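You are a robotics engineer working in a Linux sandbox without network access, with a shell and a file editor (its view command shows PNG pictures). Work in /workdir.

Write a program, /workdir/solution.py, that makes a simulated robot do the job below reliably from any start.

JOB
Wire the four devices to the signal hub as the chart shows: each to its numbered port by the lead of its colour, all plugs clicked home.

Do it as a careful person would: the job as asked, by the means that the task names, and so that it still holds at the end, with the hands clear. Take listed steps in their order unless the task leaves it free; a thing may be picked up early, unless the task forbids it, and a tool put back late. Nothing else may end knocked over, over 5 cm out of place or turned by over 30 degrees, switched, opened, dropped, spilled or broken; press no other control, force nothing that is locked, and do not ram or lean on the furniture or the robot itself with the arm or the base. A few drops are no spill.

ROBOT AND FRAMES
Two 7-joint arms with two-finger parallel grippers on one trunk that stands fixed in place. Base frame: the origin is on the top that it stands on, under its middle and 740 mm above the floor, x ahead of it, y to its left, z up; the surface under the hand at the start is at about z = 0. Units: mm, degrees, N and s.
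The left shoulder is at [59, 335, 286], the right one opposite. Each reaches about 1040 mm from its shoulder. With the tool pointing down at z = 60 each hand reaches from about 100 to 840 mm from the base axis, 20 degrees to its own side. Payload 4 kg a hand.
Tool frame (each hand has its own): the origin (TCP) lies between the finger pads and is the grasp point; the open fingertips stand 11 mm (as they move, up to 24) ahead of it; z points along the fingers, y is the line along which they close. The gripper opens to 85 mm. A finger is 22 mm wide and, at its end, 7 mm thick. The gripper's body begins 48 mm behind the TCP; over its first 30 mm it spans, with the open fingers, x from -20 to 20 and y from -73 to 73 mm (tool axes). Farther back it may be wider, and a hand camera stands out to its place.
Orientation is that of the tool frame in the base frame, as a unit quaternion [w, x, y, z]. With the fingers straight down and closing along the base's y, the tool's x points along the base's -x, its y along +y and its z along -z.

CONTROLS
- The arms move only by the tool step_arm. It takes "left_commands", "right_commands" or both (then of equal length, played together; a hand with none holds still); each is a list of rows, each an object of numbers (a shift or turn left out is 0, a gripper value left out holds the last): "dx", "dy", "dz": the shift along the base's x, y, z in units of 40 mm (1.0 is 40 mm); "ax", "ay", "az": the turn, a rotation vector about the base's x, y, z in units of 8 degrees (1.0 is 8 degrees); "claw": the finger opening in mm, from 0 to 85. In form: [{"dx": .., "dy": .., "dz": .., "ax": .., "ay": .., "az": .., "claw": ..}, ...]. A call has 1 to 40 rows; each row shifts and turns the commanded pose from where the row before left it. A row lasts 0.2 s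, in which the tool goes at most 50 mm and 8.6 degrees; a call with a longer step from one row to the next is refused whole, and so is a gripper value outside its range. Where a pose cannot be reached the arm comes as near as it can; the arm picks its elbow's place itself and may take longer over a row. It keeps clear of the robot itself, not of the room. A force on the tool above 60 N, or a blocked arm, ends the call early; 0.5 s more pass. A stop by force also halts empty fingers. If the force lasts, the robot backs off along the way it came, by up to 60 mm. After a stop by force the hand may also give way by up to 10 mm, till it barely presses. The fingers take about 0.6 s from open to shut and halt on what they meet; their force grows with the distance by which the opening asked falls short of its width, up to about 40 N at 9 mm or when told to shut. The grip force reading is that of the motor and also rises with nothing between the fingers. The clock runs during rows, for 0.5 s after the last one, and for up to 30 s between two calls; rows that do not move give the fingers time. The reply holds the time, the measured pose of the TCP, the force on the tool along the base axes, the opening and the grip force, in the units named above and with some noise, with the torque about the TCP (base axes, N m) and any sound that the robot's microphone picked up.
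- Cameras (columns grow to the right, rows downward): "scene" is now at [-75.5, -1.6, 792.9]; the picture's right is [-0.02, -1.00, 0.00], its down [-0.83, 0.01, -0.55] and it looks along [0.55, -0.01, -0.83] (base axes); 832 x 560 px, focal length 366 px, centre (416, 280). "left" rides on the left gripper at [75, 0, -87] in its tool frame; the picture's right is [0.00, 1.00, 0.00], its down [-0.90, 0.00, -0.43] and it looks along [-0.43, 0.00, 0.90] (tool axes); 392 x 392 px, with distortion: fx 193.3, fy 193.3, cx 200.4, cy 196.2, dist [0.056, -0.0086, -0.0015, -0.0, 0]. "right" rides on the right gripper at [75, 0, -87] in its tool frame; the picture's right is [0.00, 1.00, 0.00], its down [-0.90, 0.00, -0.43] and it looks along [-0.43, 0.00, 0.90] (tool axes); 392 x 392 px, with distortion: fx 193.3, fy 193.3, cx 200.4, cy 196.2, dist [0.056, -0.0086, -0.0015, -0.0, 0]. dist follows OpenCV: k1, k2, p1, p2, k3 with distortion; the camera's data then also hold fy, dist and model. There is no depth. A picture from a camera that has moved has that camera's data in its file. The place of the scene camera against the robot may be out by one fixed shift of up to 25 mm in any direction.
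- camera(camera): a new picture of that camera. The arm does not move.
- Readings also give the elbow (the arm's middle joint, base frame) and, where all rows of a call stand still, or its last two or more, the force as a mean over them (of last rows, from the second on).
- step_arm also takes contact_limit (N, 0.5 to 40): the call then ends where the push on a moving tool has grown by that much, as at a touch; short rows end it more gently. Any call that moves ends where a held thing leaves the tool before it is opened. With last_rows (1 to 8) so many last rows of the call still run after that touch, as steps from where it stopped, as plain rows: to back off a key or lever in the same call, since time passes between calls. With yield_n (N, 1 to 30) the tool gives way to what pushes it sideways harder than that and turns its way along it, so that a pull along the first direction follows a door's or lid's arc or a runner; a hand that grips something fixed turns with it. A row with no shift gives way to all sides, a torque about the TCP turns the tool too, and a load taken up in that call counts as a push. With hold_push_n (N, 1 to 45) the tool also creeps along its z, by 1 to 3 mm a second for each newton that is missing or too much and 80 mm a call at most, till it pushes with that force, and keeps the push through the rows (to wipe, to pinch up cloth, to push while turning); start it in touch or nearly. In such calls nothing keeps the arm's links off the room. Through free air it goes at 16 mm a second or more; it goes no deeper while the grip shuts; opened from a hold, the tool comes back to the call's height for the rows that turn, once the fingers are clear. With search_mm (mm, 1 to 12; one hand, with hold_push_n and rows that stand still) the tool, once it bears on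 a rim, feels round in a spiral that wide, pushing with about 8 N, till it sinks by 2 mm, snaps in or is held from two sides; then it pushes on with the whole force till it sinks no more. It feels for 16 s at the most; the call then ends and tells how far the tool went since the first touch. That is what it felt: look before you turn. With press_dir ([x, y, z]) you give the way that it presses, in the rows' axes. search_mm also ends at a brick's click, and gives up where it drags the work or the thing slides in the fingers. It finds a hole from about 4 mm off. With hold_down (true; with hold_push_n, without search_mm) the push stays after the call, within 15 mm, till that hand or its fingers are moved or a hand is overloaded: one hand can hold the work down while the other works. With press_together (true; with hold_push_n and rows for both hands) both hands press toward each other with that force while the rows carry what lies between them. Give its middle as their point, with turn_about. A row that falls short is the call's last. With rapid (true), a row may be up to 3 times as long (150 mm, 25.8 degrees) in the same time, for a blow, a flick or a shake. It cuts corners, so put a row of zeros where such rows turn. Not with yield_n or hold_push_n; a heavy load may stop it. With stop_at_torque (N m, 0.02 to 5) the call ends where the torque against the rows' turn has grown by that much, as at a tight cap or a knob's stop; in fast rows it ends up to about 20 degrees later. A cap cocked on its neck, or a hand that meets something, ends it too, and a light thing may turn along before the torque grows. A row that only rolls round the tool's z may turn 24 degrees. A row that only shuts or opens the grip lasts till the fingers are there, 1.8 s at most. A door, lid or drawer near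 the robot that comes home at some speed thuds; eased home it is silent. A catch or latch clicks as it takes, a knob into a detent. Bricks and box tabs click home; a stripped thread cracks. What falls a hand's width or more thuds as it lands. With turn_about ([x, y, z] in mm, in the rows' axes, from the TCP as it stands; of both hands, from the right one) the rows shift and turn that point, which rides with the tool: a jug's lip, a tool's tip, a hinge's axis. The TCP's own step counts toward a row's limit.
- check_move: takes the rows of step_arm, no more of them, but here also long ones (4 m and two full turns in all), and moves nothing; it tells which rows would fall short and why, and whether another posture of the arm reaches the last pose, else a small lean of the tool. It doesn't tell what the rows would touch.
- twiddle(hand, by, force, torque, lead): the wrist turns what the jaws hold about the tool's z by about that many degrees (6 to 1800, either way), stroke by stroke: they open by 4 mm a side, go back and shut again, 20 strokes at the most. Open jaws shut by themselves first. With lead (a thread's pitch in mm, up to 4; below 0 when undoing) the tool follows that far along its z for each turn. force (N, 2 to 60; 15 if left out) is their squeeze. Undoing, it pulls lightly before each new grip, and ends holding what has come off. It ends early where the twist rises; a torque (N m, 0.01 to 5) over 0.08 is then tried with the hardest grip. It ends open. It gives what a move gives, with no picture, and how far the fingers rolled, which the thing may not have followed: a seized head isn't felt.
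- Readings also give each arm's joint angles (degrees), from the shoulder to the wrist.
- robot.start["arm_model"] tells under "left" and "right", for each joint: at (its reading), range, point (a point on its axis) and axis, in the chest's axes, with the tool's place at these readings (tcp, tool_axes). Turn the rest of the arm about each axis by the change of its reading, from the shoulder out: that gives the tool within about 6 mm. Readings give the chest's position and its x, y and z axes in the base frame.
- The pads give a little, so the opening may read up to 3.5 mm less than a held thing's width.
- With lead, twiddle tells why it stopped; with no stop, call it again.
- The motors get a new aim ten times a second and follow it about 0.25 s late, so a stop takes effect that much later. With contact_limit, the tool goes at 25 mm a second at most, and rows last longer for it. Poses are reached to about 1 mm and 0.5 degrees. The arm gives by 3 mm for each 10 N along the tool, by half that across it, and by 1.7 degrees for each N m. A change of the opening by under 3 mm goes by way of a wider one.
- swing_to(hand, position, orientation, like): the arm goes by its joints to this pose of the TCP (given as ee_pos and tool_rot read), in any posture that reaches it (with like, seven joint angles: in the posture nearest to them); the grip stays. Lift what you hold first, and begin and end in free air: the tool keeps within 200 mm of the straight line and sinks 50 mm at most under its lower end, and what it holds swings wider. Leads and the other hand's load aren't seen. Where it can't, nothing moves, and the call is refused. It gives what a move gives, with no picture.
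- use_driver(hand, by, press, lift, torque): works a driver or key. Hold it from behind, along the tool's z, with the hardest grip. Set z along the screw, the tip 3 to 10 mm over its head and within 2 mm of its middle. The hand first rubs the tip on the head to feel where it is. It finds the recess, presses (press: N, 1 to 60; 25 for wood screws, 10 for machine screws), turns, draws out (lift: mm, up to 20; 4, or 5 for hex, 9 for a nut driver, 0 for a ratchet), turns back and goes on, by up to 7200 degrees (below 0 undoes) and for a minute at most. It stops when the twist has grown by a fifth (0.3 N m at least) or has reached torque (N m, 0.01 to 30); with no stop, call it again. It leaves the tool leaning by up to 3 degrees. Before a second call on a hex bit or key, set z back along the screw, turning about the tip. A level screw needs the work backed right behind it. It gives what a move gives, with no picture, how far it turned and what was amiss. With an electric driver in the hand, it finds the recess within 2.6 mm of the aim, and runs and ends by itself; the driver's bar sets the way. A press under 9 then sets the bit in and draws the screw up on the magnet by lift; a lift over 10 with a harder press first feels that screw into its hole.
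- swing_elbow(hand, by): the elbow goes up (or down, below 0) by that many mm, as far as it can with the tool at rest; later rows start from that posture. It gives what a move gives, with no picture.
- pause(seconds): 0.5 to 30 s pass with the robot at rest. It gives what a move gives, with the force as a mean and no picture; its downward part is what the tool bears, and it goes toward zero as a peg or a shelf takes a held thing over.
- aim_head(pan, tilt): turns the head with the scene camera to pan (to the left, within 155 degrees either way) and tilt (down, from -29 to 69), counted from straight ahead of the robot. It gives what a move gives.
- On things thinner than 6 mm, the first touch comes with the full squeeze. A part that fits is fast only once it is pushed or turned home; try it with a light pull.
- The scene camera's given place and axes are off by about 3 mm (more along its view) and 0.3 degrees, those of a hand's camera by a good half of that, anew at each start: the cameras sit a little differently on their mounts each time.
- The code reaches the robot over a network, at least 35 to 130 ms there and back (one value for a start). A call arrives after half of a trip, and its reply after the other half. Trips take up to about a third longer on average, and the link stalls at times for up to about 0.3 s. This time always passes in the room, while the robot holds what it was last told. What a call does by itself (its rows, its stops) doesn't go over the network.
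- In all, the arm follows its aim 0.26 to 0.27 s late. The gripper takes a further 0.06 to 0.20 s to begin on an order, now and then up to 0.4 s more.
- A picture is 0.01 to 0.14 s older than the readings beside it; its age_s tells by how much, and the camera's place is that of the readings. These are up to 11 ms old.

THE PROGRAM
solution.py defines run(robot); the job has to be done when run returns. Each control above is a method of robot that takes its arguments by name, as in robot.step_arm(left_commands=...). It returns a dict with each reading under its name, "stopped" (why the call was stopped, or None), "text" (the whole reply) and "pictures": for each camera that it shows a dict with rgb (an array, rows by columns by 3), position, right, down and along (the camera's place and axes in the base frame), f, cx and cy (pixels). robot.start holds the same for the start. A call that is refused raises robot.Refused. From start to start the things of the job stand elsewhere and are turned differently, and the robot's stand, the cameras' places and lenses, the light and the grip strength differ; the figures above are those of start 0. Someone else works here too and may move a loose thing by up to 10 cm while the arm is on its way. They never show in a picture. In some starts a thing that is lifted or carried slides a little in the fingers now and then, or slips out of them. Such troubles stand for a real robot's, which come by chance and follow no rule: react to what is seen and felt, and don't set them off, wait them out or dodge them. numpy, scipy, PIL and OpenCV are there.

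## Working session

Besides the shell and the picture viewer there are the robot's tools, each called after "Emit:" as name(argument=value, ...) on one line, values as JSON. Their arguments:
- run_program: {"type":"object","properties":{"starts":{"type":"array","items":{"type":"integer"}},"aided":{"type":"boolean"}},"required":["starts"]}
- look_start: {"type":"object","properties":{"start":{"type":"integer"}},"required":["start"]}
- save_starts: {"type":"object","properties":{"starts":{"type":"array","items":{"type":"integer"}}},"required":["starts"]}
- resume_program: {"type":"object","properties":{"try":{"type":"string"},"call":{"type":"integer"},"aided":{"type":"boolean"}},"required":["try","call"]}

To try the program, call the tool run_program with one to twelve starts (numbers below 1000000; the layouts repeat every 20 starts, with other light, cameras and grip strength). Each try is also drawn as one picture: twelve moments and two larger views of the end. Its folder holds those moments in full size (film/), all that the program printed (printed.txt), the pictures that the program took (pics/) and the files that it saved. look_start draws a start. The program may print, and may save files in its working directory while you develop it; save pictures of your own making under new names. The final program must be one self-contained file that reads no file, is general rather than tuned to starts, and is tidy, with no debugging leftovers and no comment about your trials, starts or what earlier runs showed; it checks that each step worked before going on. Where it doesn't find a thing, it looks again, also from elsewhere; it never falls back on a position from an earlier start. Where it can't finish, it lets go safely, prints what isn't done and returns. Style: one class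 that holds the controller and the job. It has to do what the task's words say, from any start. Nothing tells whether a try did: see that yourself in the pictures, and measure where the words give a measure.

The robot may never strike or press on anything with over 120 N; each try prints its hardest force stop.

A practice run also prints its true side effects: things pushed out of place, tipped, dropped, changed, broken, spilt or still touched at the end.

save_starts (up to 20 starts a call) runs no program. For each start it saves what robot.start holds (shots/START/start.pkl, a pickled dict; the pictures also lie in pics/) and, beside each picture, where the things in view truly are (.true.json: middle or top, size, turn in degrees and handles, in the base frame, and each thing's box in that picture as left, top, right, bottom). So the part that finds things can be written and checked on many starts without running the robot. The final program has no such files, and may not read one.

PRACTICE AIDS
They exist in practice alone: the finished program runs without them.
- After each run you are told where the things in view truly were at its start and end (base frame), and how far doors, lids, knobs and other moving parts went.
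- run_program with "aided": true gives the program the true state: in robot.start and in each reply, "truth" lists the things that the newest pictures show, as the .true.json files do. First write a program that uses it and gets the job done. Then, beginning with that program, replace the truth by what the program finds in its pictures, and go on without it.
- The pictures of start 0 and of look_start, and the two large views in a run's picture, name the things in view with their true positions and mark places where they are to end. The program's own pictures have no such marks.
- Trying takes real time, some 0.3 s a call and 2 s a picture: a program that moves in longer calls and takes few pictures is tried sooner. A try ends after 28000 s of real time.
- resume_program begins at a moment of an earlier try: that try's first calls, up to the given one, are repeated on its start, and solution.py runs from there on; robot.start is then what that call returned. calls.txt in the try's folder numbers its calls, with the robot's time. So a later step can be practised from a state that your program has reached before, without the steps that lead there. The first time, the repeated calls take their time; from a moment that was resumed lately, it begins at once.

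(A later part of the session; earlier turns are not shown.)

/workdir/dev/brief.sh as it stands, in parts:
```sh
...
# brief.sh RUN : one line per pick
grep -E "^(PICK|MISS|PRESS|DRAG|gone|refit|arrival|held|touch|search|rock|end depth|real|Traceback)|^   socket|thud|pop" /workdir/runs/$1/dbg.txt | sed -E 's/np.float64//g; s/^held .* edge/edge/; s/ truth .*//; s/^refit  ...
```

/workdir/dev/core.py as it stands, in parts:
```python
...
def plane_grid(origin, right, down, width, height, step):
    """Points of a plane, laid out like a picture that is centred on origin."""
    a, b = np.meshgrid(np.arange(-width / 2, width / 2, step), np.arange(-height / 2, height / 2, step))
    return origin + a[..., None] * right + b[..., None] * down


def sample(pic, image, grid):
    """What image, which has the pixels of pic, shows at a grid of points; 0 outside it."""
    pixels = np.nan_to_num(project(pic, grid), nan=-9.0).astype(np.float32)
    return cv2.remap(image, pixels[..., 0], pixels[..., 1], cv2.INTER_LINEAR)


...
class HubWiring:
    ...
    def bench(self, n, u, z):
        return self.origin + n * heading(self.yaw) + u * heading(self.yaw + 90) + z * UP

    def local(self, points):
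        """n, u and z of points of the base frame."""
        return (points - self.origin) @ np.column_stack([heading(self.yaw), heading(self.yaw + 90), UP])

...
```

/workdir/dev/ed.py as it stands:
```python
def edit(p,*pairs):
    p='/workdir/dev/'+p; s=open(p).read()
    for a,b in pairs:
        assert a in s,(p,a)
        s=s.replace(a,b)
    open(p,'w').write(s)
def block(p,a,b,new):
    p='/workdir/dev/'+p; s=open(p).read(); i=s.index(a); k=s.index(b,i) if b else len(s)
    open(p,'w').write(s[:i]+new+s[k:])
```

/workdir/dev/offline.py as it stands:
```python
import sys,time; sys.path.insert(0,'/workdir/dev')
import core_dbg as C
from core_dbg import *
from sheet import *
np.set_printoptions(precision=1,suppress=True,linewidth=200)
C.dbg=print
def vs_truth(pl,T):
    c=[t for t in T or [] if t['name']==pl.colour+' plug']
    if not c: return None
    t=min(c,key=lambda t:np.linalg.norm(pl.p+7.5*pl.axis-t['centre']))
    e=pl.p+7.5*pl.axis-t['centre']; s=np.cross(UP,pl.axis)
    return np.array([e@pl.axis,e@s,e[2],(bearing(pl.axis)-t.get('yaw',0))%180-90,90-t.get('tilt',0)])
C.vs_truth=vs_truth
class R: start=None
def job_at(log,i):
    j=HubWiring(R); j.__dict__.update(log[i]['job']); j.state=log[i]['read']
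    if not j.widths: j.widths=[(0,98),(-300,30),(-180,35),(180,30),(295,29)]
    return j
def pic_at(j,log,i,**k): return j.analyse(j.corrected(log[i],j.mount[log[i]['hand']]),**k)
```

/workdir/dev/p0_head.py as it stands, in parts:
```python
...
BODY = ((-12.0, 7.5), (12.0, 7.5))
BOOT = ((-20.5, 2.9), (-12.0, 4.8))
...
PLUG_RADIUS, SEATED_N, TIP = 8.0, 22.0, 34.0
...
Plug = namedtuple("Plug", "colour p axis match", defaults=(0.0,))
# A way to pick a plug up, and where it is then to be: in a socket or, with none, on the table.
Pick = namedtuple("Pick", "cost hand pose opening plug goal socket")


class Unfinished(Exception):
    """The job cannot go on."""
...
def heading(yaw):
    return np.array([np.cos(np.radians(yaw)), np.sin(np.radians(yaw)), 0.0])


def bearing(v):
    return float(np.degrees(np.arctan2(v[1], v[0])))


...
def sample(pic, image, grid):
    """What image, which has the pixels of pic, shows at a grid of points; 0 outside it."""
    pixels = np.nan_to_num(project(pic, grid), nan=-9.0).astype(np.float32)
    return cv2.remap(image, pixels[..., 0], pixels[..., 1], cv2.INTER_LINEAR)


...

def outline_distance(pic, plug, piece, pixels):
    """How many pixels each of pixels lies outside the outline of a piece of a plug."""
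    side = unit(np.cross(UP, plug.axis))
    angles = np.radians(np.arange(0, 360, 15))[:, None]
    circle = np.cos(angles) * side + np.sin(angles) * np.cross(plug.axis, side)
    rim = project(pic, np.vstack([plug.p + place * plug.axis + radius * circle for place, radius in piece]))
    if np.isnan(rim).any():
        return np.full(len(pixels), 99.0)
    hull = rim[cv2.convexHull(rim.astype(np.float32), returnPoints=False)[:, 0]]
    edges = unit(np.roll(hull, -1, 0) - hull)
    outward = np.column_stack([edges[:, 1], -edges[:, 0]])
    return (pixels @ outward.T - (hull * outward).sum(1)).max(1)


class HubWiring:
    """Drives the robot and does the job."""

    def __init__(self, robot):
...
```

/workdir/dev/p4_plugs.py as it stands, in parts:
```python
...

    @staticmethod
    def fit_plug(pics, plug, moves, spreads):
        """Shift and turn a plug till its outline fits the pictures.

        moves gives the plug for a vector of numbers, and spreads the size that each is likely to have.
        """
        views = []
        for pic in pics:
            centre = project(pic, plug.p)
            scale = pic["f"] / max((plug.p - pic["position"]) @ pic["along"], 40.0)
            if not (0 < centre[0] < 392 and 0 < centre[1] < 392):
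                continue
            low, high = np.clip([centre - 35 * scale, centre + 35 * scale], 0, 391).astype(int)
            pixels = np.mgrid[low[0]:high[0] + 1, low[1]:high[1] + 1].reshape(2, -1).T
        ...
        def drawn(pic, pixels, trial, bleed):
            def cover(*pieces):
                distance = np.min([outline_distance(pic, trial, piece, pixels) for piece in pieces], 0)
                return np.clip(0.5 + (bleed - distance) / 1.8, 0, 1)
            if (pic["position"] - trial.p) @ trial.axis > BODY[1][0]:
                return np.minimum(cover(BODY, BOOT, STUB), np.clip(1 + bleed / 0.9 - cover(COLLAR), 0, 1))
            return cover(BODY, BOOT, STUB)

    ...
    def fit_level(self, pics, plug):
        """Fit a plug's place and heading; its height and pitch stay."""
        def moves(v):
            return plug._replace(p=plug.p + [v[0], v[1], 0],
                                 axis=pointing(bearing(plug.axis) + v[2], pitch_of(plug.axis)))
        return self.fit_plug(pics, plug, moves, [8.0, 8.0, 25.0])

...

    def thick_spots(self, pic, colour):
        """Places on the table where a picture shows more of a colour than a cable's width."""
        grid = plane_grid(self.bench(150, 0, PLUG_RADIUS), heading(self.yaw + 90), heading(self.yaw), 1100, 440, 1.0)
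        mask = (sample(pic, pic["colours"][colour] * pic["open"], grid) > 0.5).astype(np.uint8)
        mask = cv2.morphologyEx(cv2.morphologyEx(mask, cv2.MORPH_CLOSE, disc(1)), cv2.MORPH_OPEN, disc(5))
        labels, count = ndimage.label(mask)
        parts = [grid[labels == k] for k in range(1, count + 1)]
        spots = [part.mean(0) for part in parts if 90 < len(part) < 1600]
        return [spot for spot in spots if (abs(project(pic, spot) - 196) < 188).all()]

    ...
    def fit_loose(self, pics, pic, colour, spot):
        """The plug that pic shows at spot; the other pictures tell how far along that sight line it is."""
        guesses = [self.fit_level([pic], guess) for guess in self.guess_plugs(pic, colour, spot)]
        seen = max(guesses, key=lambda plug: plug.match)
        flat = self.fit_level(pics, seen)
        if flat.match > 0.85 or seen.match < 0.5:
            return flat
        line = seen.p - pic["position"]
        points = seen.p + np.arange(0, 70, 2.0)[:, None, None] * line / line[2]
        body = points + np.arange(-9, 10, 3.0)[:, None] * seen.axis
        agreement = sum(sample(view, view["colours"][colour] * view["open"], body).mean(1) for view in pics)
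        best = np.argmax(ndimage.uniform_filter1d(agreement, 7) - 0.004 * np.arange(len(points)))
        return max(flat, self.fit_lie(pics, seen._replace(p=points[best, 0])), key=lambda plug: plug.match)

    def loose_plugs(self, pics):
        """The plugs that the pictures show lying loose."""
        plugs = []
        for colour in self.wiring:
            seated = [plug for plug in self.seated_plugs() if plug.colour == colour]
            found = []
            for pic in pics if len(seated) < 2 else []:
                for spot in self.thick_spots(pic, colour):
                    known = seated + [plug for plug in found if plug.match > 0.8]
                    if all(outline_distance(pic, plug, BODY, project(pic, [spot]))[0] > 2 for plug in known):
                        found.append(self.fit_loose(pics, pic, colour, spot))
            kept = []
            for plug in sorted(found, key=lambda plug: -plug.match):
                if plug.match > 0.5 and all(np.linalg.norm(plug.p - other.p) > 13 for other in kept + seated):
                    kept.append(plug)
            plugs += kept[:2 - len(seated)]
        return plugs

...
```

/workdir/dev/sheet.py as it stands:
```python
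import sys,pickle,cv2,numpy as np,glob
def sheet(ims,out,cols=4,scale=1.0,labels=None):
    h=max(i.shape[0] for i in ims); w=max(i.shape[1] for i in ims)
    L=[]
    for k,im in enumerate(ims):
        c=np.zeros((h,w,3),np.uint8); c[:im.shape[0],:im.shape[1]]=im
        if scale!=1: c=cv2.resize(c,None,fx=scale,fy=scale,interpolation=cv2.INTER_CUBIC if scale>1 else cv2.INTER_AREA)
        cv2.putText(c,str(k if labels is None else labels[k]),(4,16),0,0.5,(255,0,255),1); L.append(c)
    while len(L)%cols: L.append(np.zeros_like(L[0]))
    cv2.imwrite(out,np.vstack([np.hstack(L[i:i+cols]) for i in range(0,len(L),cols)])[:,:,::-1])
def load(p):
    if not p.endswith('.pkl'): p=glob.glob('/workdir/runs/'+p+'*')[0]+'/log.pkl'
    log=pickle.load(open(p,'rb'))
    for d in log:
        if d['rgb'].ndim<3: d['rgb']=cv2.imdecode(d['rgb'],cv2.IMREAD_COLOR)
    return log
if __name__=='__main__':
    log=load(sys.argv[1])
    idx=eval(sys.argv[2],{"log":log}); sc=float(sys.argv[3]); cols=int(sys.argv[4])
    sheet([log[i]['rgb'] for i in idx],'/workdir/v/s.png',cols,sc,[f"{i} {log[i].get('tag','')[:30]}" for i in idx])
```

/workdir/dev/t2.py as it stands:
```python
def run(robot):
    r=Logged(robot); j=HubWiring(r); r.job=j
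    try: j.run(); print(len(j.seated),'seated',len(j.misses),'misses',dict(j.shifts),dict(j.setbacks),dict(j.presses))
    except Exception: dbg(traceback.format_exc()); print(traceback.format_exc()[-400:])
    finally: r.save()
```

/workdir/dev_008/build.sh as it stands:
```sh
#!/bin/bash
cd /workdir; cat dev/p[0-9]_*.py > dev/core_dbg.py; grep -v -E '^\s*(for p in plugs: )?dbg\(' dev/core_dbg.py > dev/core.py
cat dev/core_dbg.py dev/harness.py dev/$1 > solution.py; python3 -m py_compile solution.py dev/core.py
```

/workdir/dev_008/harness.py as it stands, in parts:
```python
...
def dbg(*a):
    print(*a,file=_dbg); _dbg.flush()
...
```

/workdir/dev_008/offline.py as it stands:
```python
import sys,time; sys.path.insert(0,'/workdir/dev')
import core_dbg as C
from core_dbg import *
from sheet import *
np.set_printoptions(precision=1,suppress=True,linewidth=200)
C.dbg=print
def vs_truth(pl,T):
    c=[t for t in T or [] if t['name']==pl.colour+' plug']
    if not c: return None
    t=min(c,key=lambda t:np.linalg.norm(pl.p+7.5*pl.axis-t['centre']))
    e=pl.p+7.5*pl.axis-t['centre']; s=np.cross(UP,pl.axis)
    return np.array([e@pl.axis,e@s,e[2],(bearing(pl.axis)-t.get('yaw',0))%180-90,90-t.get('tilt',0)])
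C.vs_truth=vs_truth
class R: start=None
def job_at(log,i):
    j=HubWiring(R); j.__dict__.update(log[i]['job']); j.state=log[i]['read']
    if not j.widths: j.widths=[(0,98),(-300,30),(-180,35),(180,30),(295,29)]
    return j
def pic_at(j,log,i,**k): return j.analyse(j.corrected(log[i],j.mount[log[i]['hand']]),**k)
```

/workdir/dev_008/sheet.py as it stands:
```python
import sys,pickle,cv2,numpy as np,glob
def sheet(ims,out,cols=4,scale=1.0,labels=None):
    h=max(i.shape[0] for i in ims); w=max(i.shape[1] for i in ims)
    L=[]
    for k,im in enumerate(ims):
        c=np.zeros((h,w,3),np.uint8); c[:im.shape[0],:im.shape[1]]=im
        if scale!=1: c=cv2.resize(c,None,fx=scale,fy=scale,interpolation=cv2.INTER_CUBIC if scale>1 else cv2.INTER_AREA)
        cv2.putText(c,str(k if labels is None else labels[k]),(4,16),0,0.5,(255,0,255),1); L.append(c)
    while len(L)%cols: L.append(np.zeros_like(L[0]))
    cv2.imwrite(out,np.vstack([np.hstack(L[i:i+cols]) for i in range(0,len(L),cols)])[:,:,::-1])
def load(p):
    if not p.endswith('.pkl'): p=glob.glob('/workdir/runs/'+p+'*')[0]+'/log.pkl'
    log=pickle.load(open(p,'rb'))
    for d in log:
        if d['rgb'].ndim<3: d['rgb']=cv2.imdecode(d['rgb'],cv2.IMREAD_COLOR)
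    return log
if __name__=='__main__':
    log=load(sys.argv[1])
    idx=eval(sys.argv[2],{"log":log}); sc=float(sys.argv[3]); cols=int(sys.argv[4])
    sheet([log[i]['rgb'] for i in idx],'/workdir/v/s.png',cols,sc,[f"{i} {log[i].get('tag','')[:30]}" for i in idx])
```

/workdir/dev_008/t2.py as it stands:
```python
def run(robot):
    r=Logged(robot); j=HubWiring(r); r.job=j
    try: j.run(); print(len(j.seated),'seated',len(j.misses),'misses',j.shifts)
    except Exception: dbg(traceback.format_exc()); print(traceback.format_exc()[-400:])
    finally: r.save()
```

View /workdir/v/s.png

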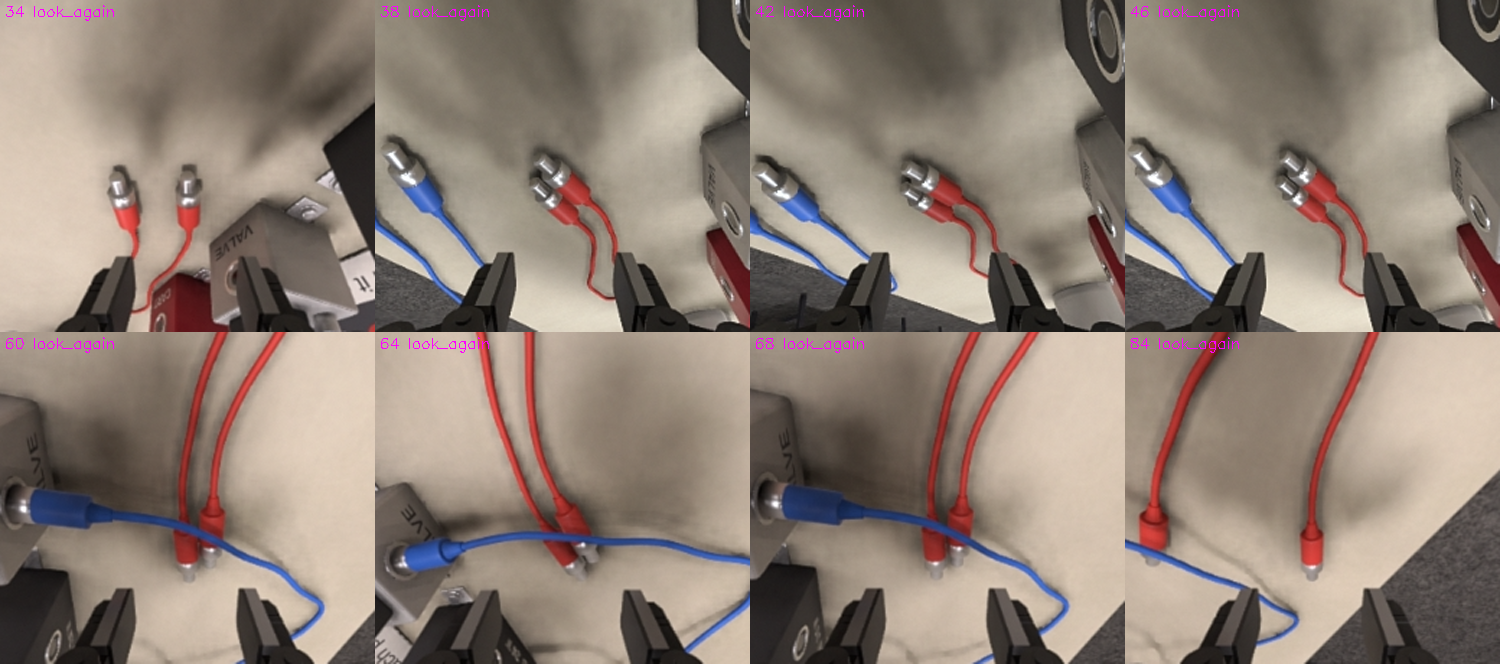

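```bash
cd /workdir && rm -rf dev_010 && cp -r dev dev_010 && cd dev && cat ed.py && python3 - <<'EOF'
from ed import *
edit('p0_head.py',
('''def outline_distance(pic, plug, piece, pixels):
    """How many pixels each of pixels lies outside the outline of a piece of a plug."""
    side''','''def outline(pic, plug, piece):
    """The corners of the outline of a piece of a plug; None if it is out of the lens's field."""
    side'''),
('''    if np.isnan(rim).any():
        return np.full(len(pixels), 99.0)
    hull = rim[cv2.convexHull(rim.astype(np.float32), returnPoints=False)[:, 0]]
''','''    if np.isnan(rim).any():
        return None
    return rim[cv2.convexHull(rim.astype(np.float32), returnPoints=False)[:, 0]]


def outline_distance(pic, plug, piece, pixels):
    """How many pixels each of pixels lies outside the outline of a piece of a plug."""
    hull = outline(pic, plug, piece)
    if hull is None:
        return np.full(len(pixels), 99.0)
'''),
('''Pick = namedtuple("Pick", "cost hand pose opening plug goal socket")
''','''Pick = namedtuple("Pick", "cost hand pose opening plug goal socket")
# A way to take a lead by its cable, and how far it is then to be drawn.
Drag = namedtuple("Drag", "cost hand pose colour shift")
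'''))
edit('p4_plugs.py',
('''    @staticmethod
    def fit_plug(''','''    @staticmethod
    def without(pics, plugs):
        """The pictures with the pixels of these plugs left out of account."""
        def masked(pic):
            hidden = np.zeros(pic["open"].shape, np.uint8)
            for corners in (outline(pic, plug, piece) for plug in plugs for piece in (BODY, BOOT)):
                if corners is not None:
                    cv2.fillConvexPoly(hidden, np.round(corners).astype(np.int32), 1)
            return dict(pic, open=pic["open"] * (1 - hidden))
        return [masked(pic) for pic in pics]

    @staticmethod
    def fit_plug('''),
('''    def loose_plugs(self, pics):''','''    def fit_twins(self, pics, plug):
        """The best fit of two plugs that lie side by side about where plug seems to be."""
        middle, side = np.append(plug.p[:2], PLUG_RADIUS), PLUG_RADIUS * heading(bearing(plug.axis) + 90)
        trials = []
        for offset in (-1, 0, 1):
            a, b = (Plug(plug.colour, middle + (offset + k) * side, heading(bearing(plug.axis))) for k in (-1, 1))
            for _ in range(4):
                a, b = b, self.fit_level(self.without(pics, [b]), a)
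            trials.append(sorted([a, b], key=lambda twin: -twin.match))
        return max(trials, key=lambda twins: twins[1].match * (np.linalg.norm(twins[0].p - twins[1].p) > 13))

    def loose_plugs(self, pics):'''),
('''            plugs += kept[:2 - len(seated)]
''','''            if kept and not seated and (len(kept) == 1 or kept[1].match < 0.75):
                twins = self.fit_twins(pics, kept[0])
                dbg('  twins', [(np.round(self.local(t.p)), round(t.match, 2)) for t in kept + twins])
                if twins[1].match > 0.7 and np.linalg.norm(twins[0].p - twins[1].p) > 13:
                    kept = twins
            plugs += kept[:2 - len(seated)]
'''))
EOF
./build.sh t2.py; cat > /tmp/e9.py <<'EOF'
import sys; sys.path.insert(0,'/workdir/dev')
from offline import *
for run in ('010_start16','010_start18'):
    log=load(run)
    idx=[i for i in range(len(log)-2) if all(log[i+k]['tag'].startswith('look_over') for k in range(3)) and not log[i-1]['tag'].startswith('look_over')]
    for i in idx:
        j=job_at(log,i+2); pics=[pic_at(j,log,i+k) for k in range(3)]
        t=time.time(); pl=j.loose_plugs(pics); T=sum([log[i+k]['truth'] or [] for k in range(3)],[])
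        print(run,i,round(time.time()-t,1),[(p.colour[0],round(p.match,2),None if vs_truth(p,T) is None else round(float(np.linalg.norm(vs_truth(p,T)[:3])),1)) for p in pl])
EOF
python3 /tmp/e9.py 2>&1 | sed 's/np.float64//g; s/np.float32//g; s/array//g'
```

```text
def edit(p,*pairs):
    p='/workdir/dev/'+p; s=open(p).read()
    for a,b in pairs:
        assert a in s,(p,a)
        s=s.replace(a,b)
    open(p,'w').write(s)
def block(p,a,b,new):
    p='/workdir/dev/'+p; s=open(p).read(); i=s.index(a); k=s.index(b,i) if b else len(s)
    open(p,'w').write(s[:i]+new+s[k:])
010_start16 11 2.6 [('r', (0.88), 0.5), ('r', (0.87), 0.8), ('y', (0.89), 0.8), ('y', (0.88), 0.6), ('g', (0.83), 0.3), ('g', (0.83), 0.2), ('b', (0.91), 0.5), ('b', (0.89), 2.0)]
010_start16 16 2.1 [('r', (0.9), 0.7), ('y', (0.89), 0.7), ('y', (0.87), 1.4), ('g', (0.84), 0.8), ('g', (0.82), 0.6), ('b', (0.92), 1.1), ('b', (0.87), 2.3)]
010_start16 21 1.5 [('y', (0.89), 0.8), ('y', (0.86), 1.1), ('g', (0.85), 1.0), ('g', (0.85), 0.8), ('b', (0.92), 1.3), ('b', (0.88), 1.8)]
010_start16 26 1.7 [('y', (0.88), 0.9), ('y', (0.88), 1.0), ('g', (0.85), 0.8), ('g', (0.85), 0.7), ('b', (0.9), 1.7)]
010_start16 30 2.8 [('y', (0.88), 1.1), ('y', (0.85), 0.7), ('g', (0.83), 0.1), ('g', (0.82), 0.1), ('b', (0.87), 0.7)]
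010_start16 35 1.9 [('y', (0.88), 1.0), ('y', (0.85), 1.3), ('g', (0.84), 0.9), ('g', (0.84), 1.2)]
  twins [(([  84., -119.,    8.]), (0.83)), (([  98., -142.,    8.]), (0.68)), (([  84., -119.,    8.]), (0.88)), (([  98., -142.,    8.]), (0.88))]
010_start16 39 3.9 [('y', (0.88), 1.0), ('y', (0.87), 1.2), ('g', (0.88), 0.5), ('g', (0.88), 0.9)]
  twins [(([  84., -116.,    8.]), (0.77)), (([  95., -150.,    8.]), (0.66)), (([  85., -117.,    8.]), (0.28)), (([  86., -122.,    8.]), (0.12))]
010_start16 43 5.4 [('y', (0.88), 1.5), ('y', (0.84), 1.0), ('g', (0.77), 1.6), ('g', (0.66), 17.1)]
  twins [(([  84., -114.,    8.]), (0.8)), (([  94., -148.,    8.]), (0.64)), (([  84., -116.,    8.]), (0.44)), (([  89., -119.,    8.]), (0.08))]
010_start16 47 4.5 [('y', (0.88), 1.1), ('y', (0.85), 0.7), ('g', (0.8), 0.6), ('g', (0.64), 16.2)]
  twins [(([  76., -113.,    8.]), (0.79)), (([  88., -147.,    8.]), (0.64)), (([  77., -114.,    8.]), (0.31)), (([  78., -120.,    8.]), (0.12))]
010_start16 51 6.0 [('y', (0.88), 1.1), ('y', (0.84), 0.9), ('g', (0.79), 0.9), ('g', (0.64), 16.9)]
  twins [(([90., 26.,  8.]), (0.83)), (([ -51., -104.,    8.]), (0.72)), (([39., 65.,  8.]), (0.72)), (([90., 26.,  8.]), (0.83)), (([90., 42.,  8.]), (0.02))]
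010_start16 56 5.4 [('y', (0.88), 1.3), ('y', (0.85), 1.1), ('g', (0.83), 1.4), ('g', (0.72), 206.0)]
010_start16 61 2.4 [('y', (0.88), 1.3), ('y', (0.84), 0.8), ('g', (0.85), 1.0), ('g', (0.78), 7.6)]
  twins [(([71., 48.,  8.]), (0.85)), (([  41., -292.,   50.]), (0.6)), (([71., 48.,  8.]), (0.85)), (([87., 50.,  8.]), (0.0))]
010_start16 65 4.0 [('y', (0.88), 1.1), ('y', (0.84), 0.8), ('g', (0.85), 0.8), ('g', (0.6), 16.8)]
010_start16 70 2.1 [('y', (0.88), 1.4), ('y', (0.84), 0.9), ('g', (0.77), 1.7)]
010_start16 75 1.5 [('y', (0.88), 0.8), ('g', (0.76), 1.5)]
010_start16 80 1.1 [('g', (0.76), 2.0)]
010_start16 84 0.8 [('g', (0.78), 1.7)]
010_start16 88 0.8 [('g', (0.77), 1.3)]
010_start16 92 0.8 [('g', (0.76), 1.8)]
010_start16 107 1.0 [('g', (0.76), 1.5)]
010_start16 119 0.3 [('g', (0.9), 6.0)]
010_start18 11 2.7 [('r', (0.88), 1.1), ('r', (0.86), 0.6), ('y', (0.88), 0.6), ('y', (0.88), 0.8), ('g', (0.85), 1.4), ('g', (0.84), 1.1), ('b', (0.92), 0.4), ('b', (0.87), 0.3)]
010_start18 16 1.8 [('r', (0.87), 1.0), ('r', (0.86), 0.6), ('y', (0.89), 1.2), ('y', (0.88), 0.3), ('g', (0.85), 0.6), ('b', (0.92), 0.5), ('b', (0.87), 0.3)]
010_start18 21 1.1 [('r', (0.88), 0.9), ('r', (0.86), 0.8), ('y', (0.88), 0.9), ('g', (0.86), 0.7), ('b', (0.93), 0.4), ('b', (0.91), 0.6)]
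010_start18 26 1.0 [('r', (0.87), 0.8), ('r', (0.85), 0.8), ('y', (0.88), 0.4), ('b', (0.93), 0.5), ('b', (0.88), 0.2)]
010_start18 31 0.6 [('r', (0.88), 1.0), ('r', (0.86), 0.6), ('b', (0.92), 0.5), ('b', (0.92), 0.6)]
  twins [(([ 93., 155.,  15.]), (0.62)), (([ 81., 153.,   8.]), (0.49)), (([ 93., 161.,   8.]), (0.4))]
010_start18 35 2.8 [('r', (0.62), 10.6), ('b', (0.92), 0.6), ('b', (0.91), 0.8)]
  twins [(([ 92., 158.,  11.]), (0.62)), (([ 87., 153.,   8.]), (0.3)), (([ 92., 159.,   8.]), (0.23))]
010_start18 39 2.9 [('r', (0.62), 12.9), ('b', (0.89), 0.4), ('b', (0.89), 0.3)]
  twins [(([ 92., 158.,  12.]), (0.63)), (([ 87., 153.,   8.]), (0.38)), (([ 93., 160.,   8.]), (0.27))]
010_start18 43 3.1 [('r', (0.63), 12.3), ('b', (0.89), 0.1), ('b', (0.88), 0.3)]
  twins [(([ 87., 151.,  11.]), (0.64)), (([ 85., 152.,   8.]), (0.31)), (([ 85., 151.,   8.]), (0.21))]
010_start18 47 3.0 [('r', (0.64), 9.7), ('b', (0.89), 0.3), ('b', (0.89), 0.2)]
  twins [(([ 91., 158.,  11.]), (0.62)), (([ 87., 154.,   8.]), (0.31)), (([ 92., 160.,   8.]), (0.24))]
010_start18 52 2.9 [('r', (0.62), 13.5), ('b', (0.9), 1.4)]
  twins [(([ 81., 145.,   8.]), (0.7)), (([ 81., 144.,   8.]), (0.83)), (([ 94., 159.,   8.]), (0.61))]
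010_start18 57 2.2 [('r', (0.7), 2.2)]
  twins [(([ 81., 144.,   8.]), (0.72)), (([ 87., 156.,   8.]), (0.55)), (([ 80., 144.,   8.]), (0.87)), (([ 94., 159.,   8.]), (0.55))]
010_start18 61 2.4 [('r', (0.72), 1.4), ('r', (0.55), 11.4)]
  twins [(([ 81., 145.,   8.]), (0.69)), (([ 81., 144.,   8.]), (0.87)), (([ 95., 158.,   8.]), (0.55))]
010_start18 65 2.2 [('r', (0.69), 2.3)]
  twins [(([ 80., 144.,   8.]), (0.72)), (([ 80., 144.,   8.]), (0.87)), (([ 94., 158.,   8.]), (0.56))]
010_start18 69 2.4 [('r', (0.72), 1.0)]
  twins [(([173., 189.,   8.]), (0.89)), (([ 78., 161.,  10.]), (0.72)), (([173., 189.,   8.]), (0.89)), (([159., 182.,   8.]), (0.0))]
010_start18 81 2.0 [('r', (0.89), 0.5), ('r', (0.72), 2.0)]
010_start18 86 0.2 [('r', (0.9), 1.8)]
```

```bash
cd /workdir/dev && cat > /tmp/e10.py <<'EOF'
import sys; sys.path.insert(0,'/workdir/dev')
from offline import *
ims=[];lab=[]
for run,i,n,u in (('010_start16',39,90,-125),('010_start16',43,90,-125),('010_start18',35,88,152),('010_start18',57,88,152)):
    log=load(run); j=job_at(log,i+2); pics=[pic_at(j,log,i+k) for k in range(3)]
    grid=plane_grid(j.bench(n,u,8),heading(j.yaw+90),heading(j.yaw),130,130,0.5)
    T=sum([log[i+k]['truth'] or [] for k in range(3)],[])
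    print(run,i,{(t['name'],tuple(np.round(j.local(np.array(t['centre'])))),round(t.get('yaw',0)-j.yaw),t.get('tilt')) for t in T if 'plug' in t['name'] and np.linalg.norm(j.local(np.array(t['centre']))[:2]-[n,u])<60})
    for p in pics: ims.append(sample(p,p['rgb'],grid)); lab.append(f'{run[-2:]} {i}')
    col='green' if '16' in run else 'red'
    s=np.array([sample(p,p['open'],grid) for p in pics]); v=np.array([sample(p,p['colours'][col],grid) for p in pics])
    f=(s*v).sum(0)/np.maximum(s.sum(0),1); ims.append(np.dstack([(f*255).astype(np.uint8)]*3)); lab.append('mean')
sheet(ims,'/workdir/v/s.png',8,0.72,lab)
EOF
python3 /tmp/e10.py | sed 's/np.float64//g'
```

```text
010_start16 39 {('green plug', ((100.0), (-135.0), (8.0)), -12, 90), ('green plug', ((86.0), (-112.0), (8.0)), -14, 90)}
010_start16 43 {('green plug', ((97.0), (-140.0), (8.0)), -179, 90), ('green plug', ((84.0), (-107.0), (8.0)), -5, 90)}
010_start18 35 {('red plug', ((82.0), (135.0), (8.0)), 14, 90), ('red plug', ((96.0), (151.0), (8.0)), -171, 90)}
010_start18 57 {('red plug', ((95.0), (151.0), (8.0)), -171, 90), ('red plug', ((82.0), (135.0), (8.0)), -167, 90)}
```

View /workdir/v/s.png

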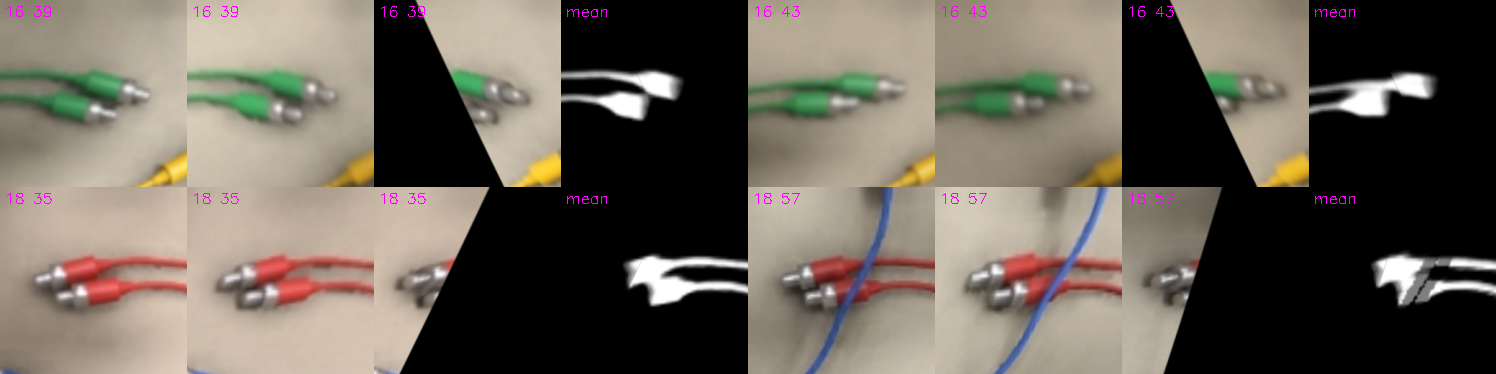

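```bash
cd /workdir/dev && python3 - <<'EOF'
from ed import *
block('p4_plugs.py','''    @staticmethod
    def guess_plugs(''','''    def thick_spots(''','''    @staticmethod
    def colour_share(pics, colour, points, least=1):
        """How much the pictures, counted as at least so many, show a colour at a grid of points."""
        sights = np.array([sample(pic, pic["open"], points) > 0.5 for pic in pics])
        values = np.array([sample(pic, pic["colours"][colour], points) for pic in pics])
        return (values * sights).sum(0) / np.maximum(sights.sum(0), least)

    def guess_plugs(self, pics, colour, middle, reach):
        """Ways in which a plug may lie flat within reach of middle, the likeliest first."""
        # Along the axis the body, the boot and the cable have the colour; beside and ahead there is none.
        probes = np.array([(-9, 0, 1), (9, 0, 1), (-9, 5, 0.5), (-9, -5, 0.5), (9, 5, 0.5), (9, -5, 0.5),
                           (-16, 0, 1), (-20, 0, 1), (-25, 0, 0.7), (19, 0, -1), (25, 0, -1),
                           (0, 13, -0.4), (0, -13, -0.4), (-20, 9, -0.4), (-20, -9, -0.4)])
        places = plane_grid(middle, heading(0), heading(90), 2 * reach + 1, 2 * reach + 1, 2.0).reshape(-1, 3)
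        guesses = []
        for yaw in range(0, 360, 10):
            points = places[:, None] + probes[:, :1] * heading(yaw) + probes[:, 1:2] * heading(yaw + 90)
            scores = self.colour_share(pics, colour, points) @ probes[:, 2]
            guesses += [Plug(colour, places[k], heading(yaw), scores[k] / 7) for k in np.argsort(-scores)[:40]]
        return sorted(guesses, key=lambda guess: -guess.match)

''')
edit('p4_plugs.py',
('''        guesses = [self.fit_level([pic], guess) for guess in self.guess_plugs(pic, colour, spot)]
        seen = max(guesses, key=lambda plug: plug.match)
''','''        first, *rest = self.guess_plugs([pic], colour, spot, 4)
        rivals = [guess for guess in rest if guess.axis @ first.axis < 0.45 and guess.match > first.match - 0.22]
        seen = max((self.fit_level([pic], guess) for guess in [first] + rivals[:1]), key=lambda plug: plug.match)
'''))
block('p4_plugs.py','''    def fit_twins(''','''    def loose_plugs(''','''    def fit_twins(self, pics, plug):
        """The best fit of two plugs that lie close together about where plug seems to be."""
        guesses = self.guess_plugs(pics, plug.colour, np.append(plug.p[:2], PLUG_RADIUS), 36)
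        a = guesses[0]
        b = next((guess for guess in guesses if np.linalg.norm(guess.p - a.p) > 14), a)
        for _ in range(4):
            a, b = b, self.fit_level(self.without(pics, [b]), a)
        return sorted([a, b], key=lambda twin: -twin.match)

''')
EOF
./build.sh t2.py; python3 /tmp/e9.py 2>&1 | sed 's/np.float64//g; s/np.float32//g; s/array//g'
```

```text
010_start16 11 2.5 [('r', (0.88), 0.5), ('r', (0.87), 0.8), ('y', (0.89), 0.8), ('y', (0.88), 0.6), ('g', (0.83), 0.3), ('g', (0.83), 0.1), ('b', (0.91), 0.6), ('b', (0.89), 2.0)]
010_start16 16 2.1 [('r', (0.9), 0.7), ('y', (0.89), 0.7), ('y', (0.88), 1.1), ('g', (0.84), 0.8), ('g', (0.82), 0.6), ('b', (0.92), 1.1), ('b', (0.87), 2.3)]
010_start16 21 1.5 [('y', (0.88), 1.0), ('y', (0.87), 1.0), ('g', (0.85), 1.0), ('g', (0.85), 0.8), ('b', (0.92), 1.3), ('b', (0.88), 1.8)]
010_start16 26 1.7 [('y', (0.89), 0.6), ('y', (0.88), 0.9), ('g', (0.85), 0.8), ('g', (0.85), 0.7), ('b', (0.9), 1.7)]
010_start16 30 2.7 [('y', (0.88), 0.9), ('y', (0.85), 0.7), ('g', (0.83), 0.1), ('g', (0.82), 0.3), ('b', (0.88), 0.7)]
010_start16 35 1.7 [('y', (0.88), 1.0), ('y', (0.85), 1.3), ('g', (0.84), 0.9), ('g', (0.84), 1.2)]
  twins [(([  84., -119.,    8.]), (0.83)), (([  98., -142.,    8.]), (0.68)), (([  84., -119.,    8.]), (0.88)), (([  98., -142.,    8.]), (0.88))]
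010_start16 39 2.9 [('y', (0.88), 1.1), ('y', (0.87), 1.2), ('g', (0.88), 0.5), ('g', (0.88), 1.1)]
  twins [(([  84., -116.,    8.]), (0.77)), (([  94., -150.,    8.]), (0.66)), (([  84., -116.,    8.]), (0.74)), (([  94., -149.,    8.]), (0.55))]
010_start16 43 3.8 [('y', (0.88), 1.5), ('y', (0.84), 1.1), ('g', (0.77), 1.6), ('g', (0.66), 17.0)]
  twins [(([  84., -114.,    8.]), (0.8)), (([  94., -148.,    8.]), (0.64)), (([  84., -114.,    8.]), (0.83)), (([  95., -150.,    8.]), (0.61))]
010_start16 47 4.0 [('y', (0.88), 1.0), ('y', (0.85), 0.7), ('g', (0.8), 0.7), ('g', (0.64), 16.2)]
  twins [(([  76., -113.,    8.]), (0.79)), (([  88., -147.,    8.]), (0.64)), (([  76., -113.,    8.]), (0.83)), (([  89., -145.,    8.]), (0.69))]
010_start16 51 4.6 [('y', (0.87), 1.2), ('y', (0.84), 0.9), ('g', (0.79), 0.9), ('g', (0.64), 17.0)]
  twins [(([90., 26.,  8.]), (0.83)), (([ -51., -104.,    8.]), (0.72)), (([39., 65.,  8.]), (0.72)), (([90., 26.,  8.]), (0.65)), (([66., 26.,  8.]), (0.14))]
010_start16 56 4.8 [('y', (0.87), 1.5), ('y', (0.85), 1.1), ('g', (0.83), 1.4), ('g', (0.72), 206.0)]
010_start16 61 2.1 [('y', (0.88), 1.2), ('y', (0.84), 0.9), ('g', (0.85), 1.0), ('g', (0.78), 7.6)]
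  twins [(([71., 48.,  8.]), (0.85)), (([  41., -292.,   50.]), (0.6)), (([71., 48.,  8.]), (0.59)), (([69., 30.,  8.]), (0.12))]
010_start16 65 2.7 [('y', (0.88), 1.2), ('y', (0.84), 0.9), ('g', (0.85), 0.8), ('g', (0.6), 16.8)]
010_start16 70 2.0 [('y', (0.88), 1.2), ('y', (0.84), 0.9), ('g', (0.77), 1.7)]
010_start16 75 1.5 [('y', (0.88), 0.8), ('g', (0.76), 1.7)]
010_start16 80 1.1 [('g', (0.76), 2.0)]
010_start16 84 0.8 [('g', (0.78), 1.5)]
010_start16 88 0.8 [('g', (0.78), 1.3)]
010_start16 92 0.8 [('g', (0.76), 1.8)]
010_start16 107 0.9 [('g', (0.76), 1.5)]
010_start16 119 0.3 [('g', (0.9), 6.0)]
010_start18 11 2.5 [('r', (0.88), 1.1), ('r', (0.86), 0.6), ('y', (0.88), 0.4), ('y', (0.88), 1.0), ('g', (0.85), 1.4), ('g', (0.84), 1.1), ('b', (0.92), 0.4), ('b', (0.91), 0.7)]
010_start18 16 1.9 [('r', (0.87), 1.0), ('r', (0.86), 0.6), ('y', (0.89), 0.9), ('y', (0.88), 0.2), ('g', (0.85), 0.6), ('b', (0.92), 0.5), ('b', (0.87), 0.4)]
010_start18 21 1.3 [('r', (0.88), 0.9), ('r', (0.86), 0.8), ('y', (0.88), 0.8), ('g', (0.86), 0.7), ('b', (0.92), 0.4), ('b', (0.92), 0.5)]
010_start18 26 1.0 [('r', (0.87), 0.8), ('r', (0.85), 0.8), ('y', (0.88), 0.5), ('b', (0.93), 0.5), ('b', (0.88), 0.2)]
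010_start18 31 0.7 [('r', (0.88), 1.0), ('r', (0.86), 0.6), ('b', (0.92), 0.5), ('b', (0.92), 0.5)]
  twins [(([ 92., 156.,  13.]), (0.62)), (([ 81., 144.,   8.]), (0.87)), (([ 95., 159.,   8.]), (0.84))]
010_start18 35 2.2 [('r', (0.87), 1.6), ('r', (0.84), 0.7), ('b', (0.92), 0.6), ('b', (0.91), 0.8)]
  twins [(([ 87., 150.,  11.]), (0.63)), (([ 81., 144.,   8.]), (0.85)), (([ 95., 159.,   8.]), (0.81))]
010_start18 39 2.2 [('r', (0.85), 1.5), ('r', (0.81), 0.6), ('b', (0.89), 0.4), ('b', (0.89), 0.3)]
  twins [(([ 87., 150.,  11.]), (0.64)), (([ 80., 144.,   8.]), (0.84)), (([ 94., 159.,   8.]), (0.79))]
010_start18 43 2.2 [('r', (0.84), 1.6), ('r', (0.79), 0.3), ('b', (0.89), 0.1), ('b', (0.88), 0.3)]
  twins [(([ 87., 151.,  11.]), (0.64)), (([ 80., 144.,   8.]), (0.84)), (([ 94., 159.,   8.]), (0.79))]
010_start18 47 2.1 [('r', (0.84), 1.6), ('r', (0.79), 0.6), ('b', (0.89), 0.3), ('b', (0.89), 0.2)]
  twins [(([ 90., 159.,   8.]), (0.62)), (([ 95., 159.,   8.]), (0.65)), (([ 82., 149.,   8.]), (0.62))]
010_start18 52 2.2 [('r', (0.62), 14.1), ('b', (0.9), 1.4)]
  twins [(([ 81., 145.,   8.]), (0.7)), (([ 81., 144.,   8.]), (0.79)), (([ 93., 163.,   8.]), (0.4))]
010_start18 57 1.8 [('r', (0.7), 2.2)]
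  twins [(([ 81., 144.,   8.]), (0.72)), (([ 90., 150.,  17.]), (0.55)), (([ 80., 143.,   8.]), (0.71)), (([ 91., 160.,   8.]), (0.38))]
010_start18 61 1.8 [('r', (0.72), 1.4), ('r', (0.55), 8.0)]
  twins [(([ 81., 145.,   8.]), (0.69)), (([ 81., 144.,   8.]), (0.67)), (([ 92., 157.,   8.]), (0.39))]
010_start18 65 1.7 [('r', (0.69), 2.3)]
  twins [(([ 80., 144.,   8.]), (0.72)), (([ 89., 150.,  15.]), (0.56)), (([ 80., 144.,   8.]), (0.73)), (([ 92., 160.,   8.]), (0.4))]
010_start18 69 1.6 [('r', (0.72), 1.0), ('r', (0.56), 7.0)]
  twins [(([173., 189.,   8.]), (0.89)), (([ 78., 161.,  10.]), (0.71)), (([173., 189.,   8.]), (0.75)), (([160., 218.,   8.]), (0.27))]
010_start18 81 1.7 [('r', (0.89), 0.5), ('r', (0.71), 2.0)]
010_start18 86 0.2 [('r', (0.9), 1.8)]
```

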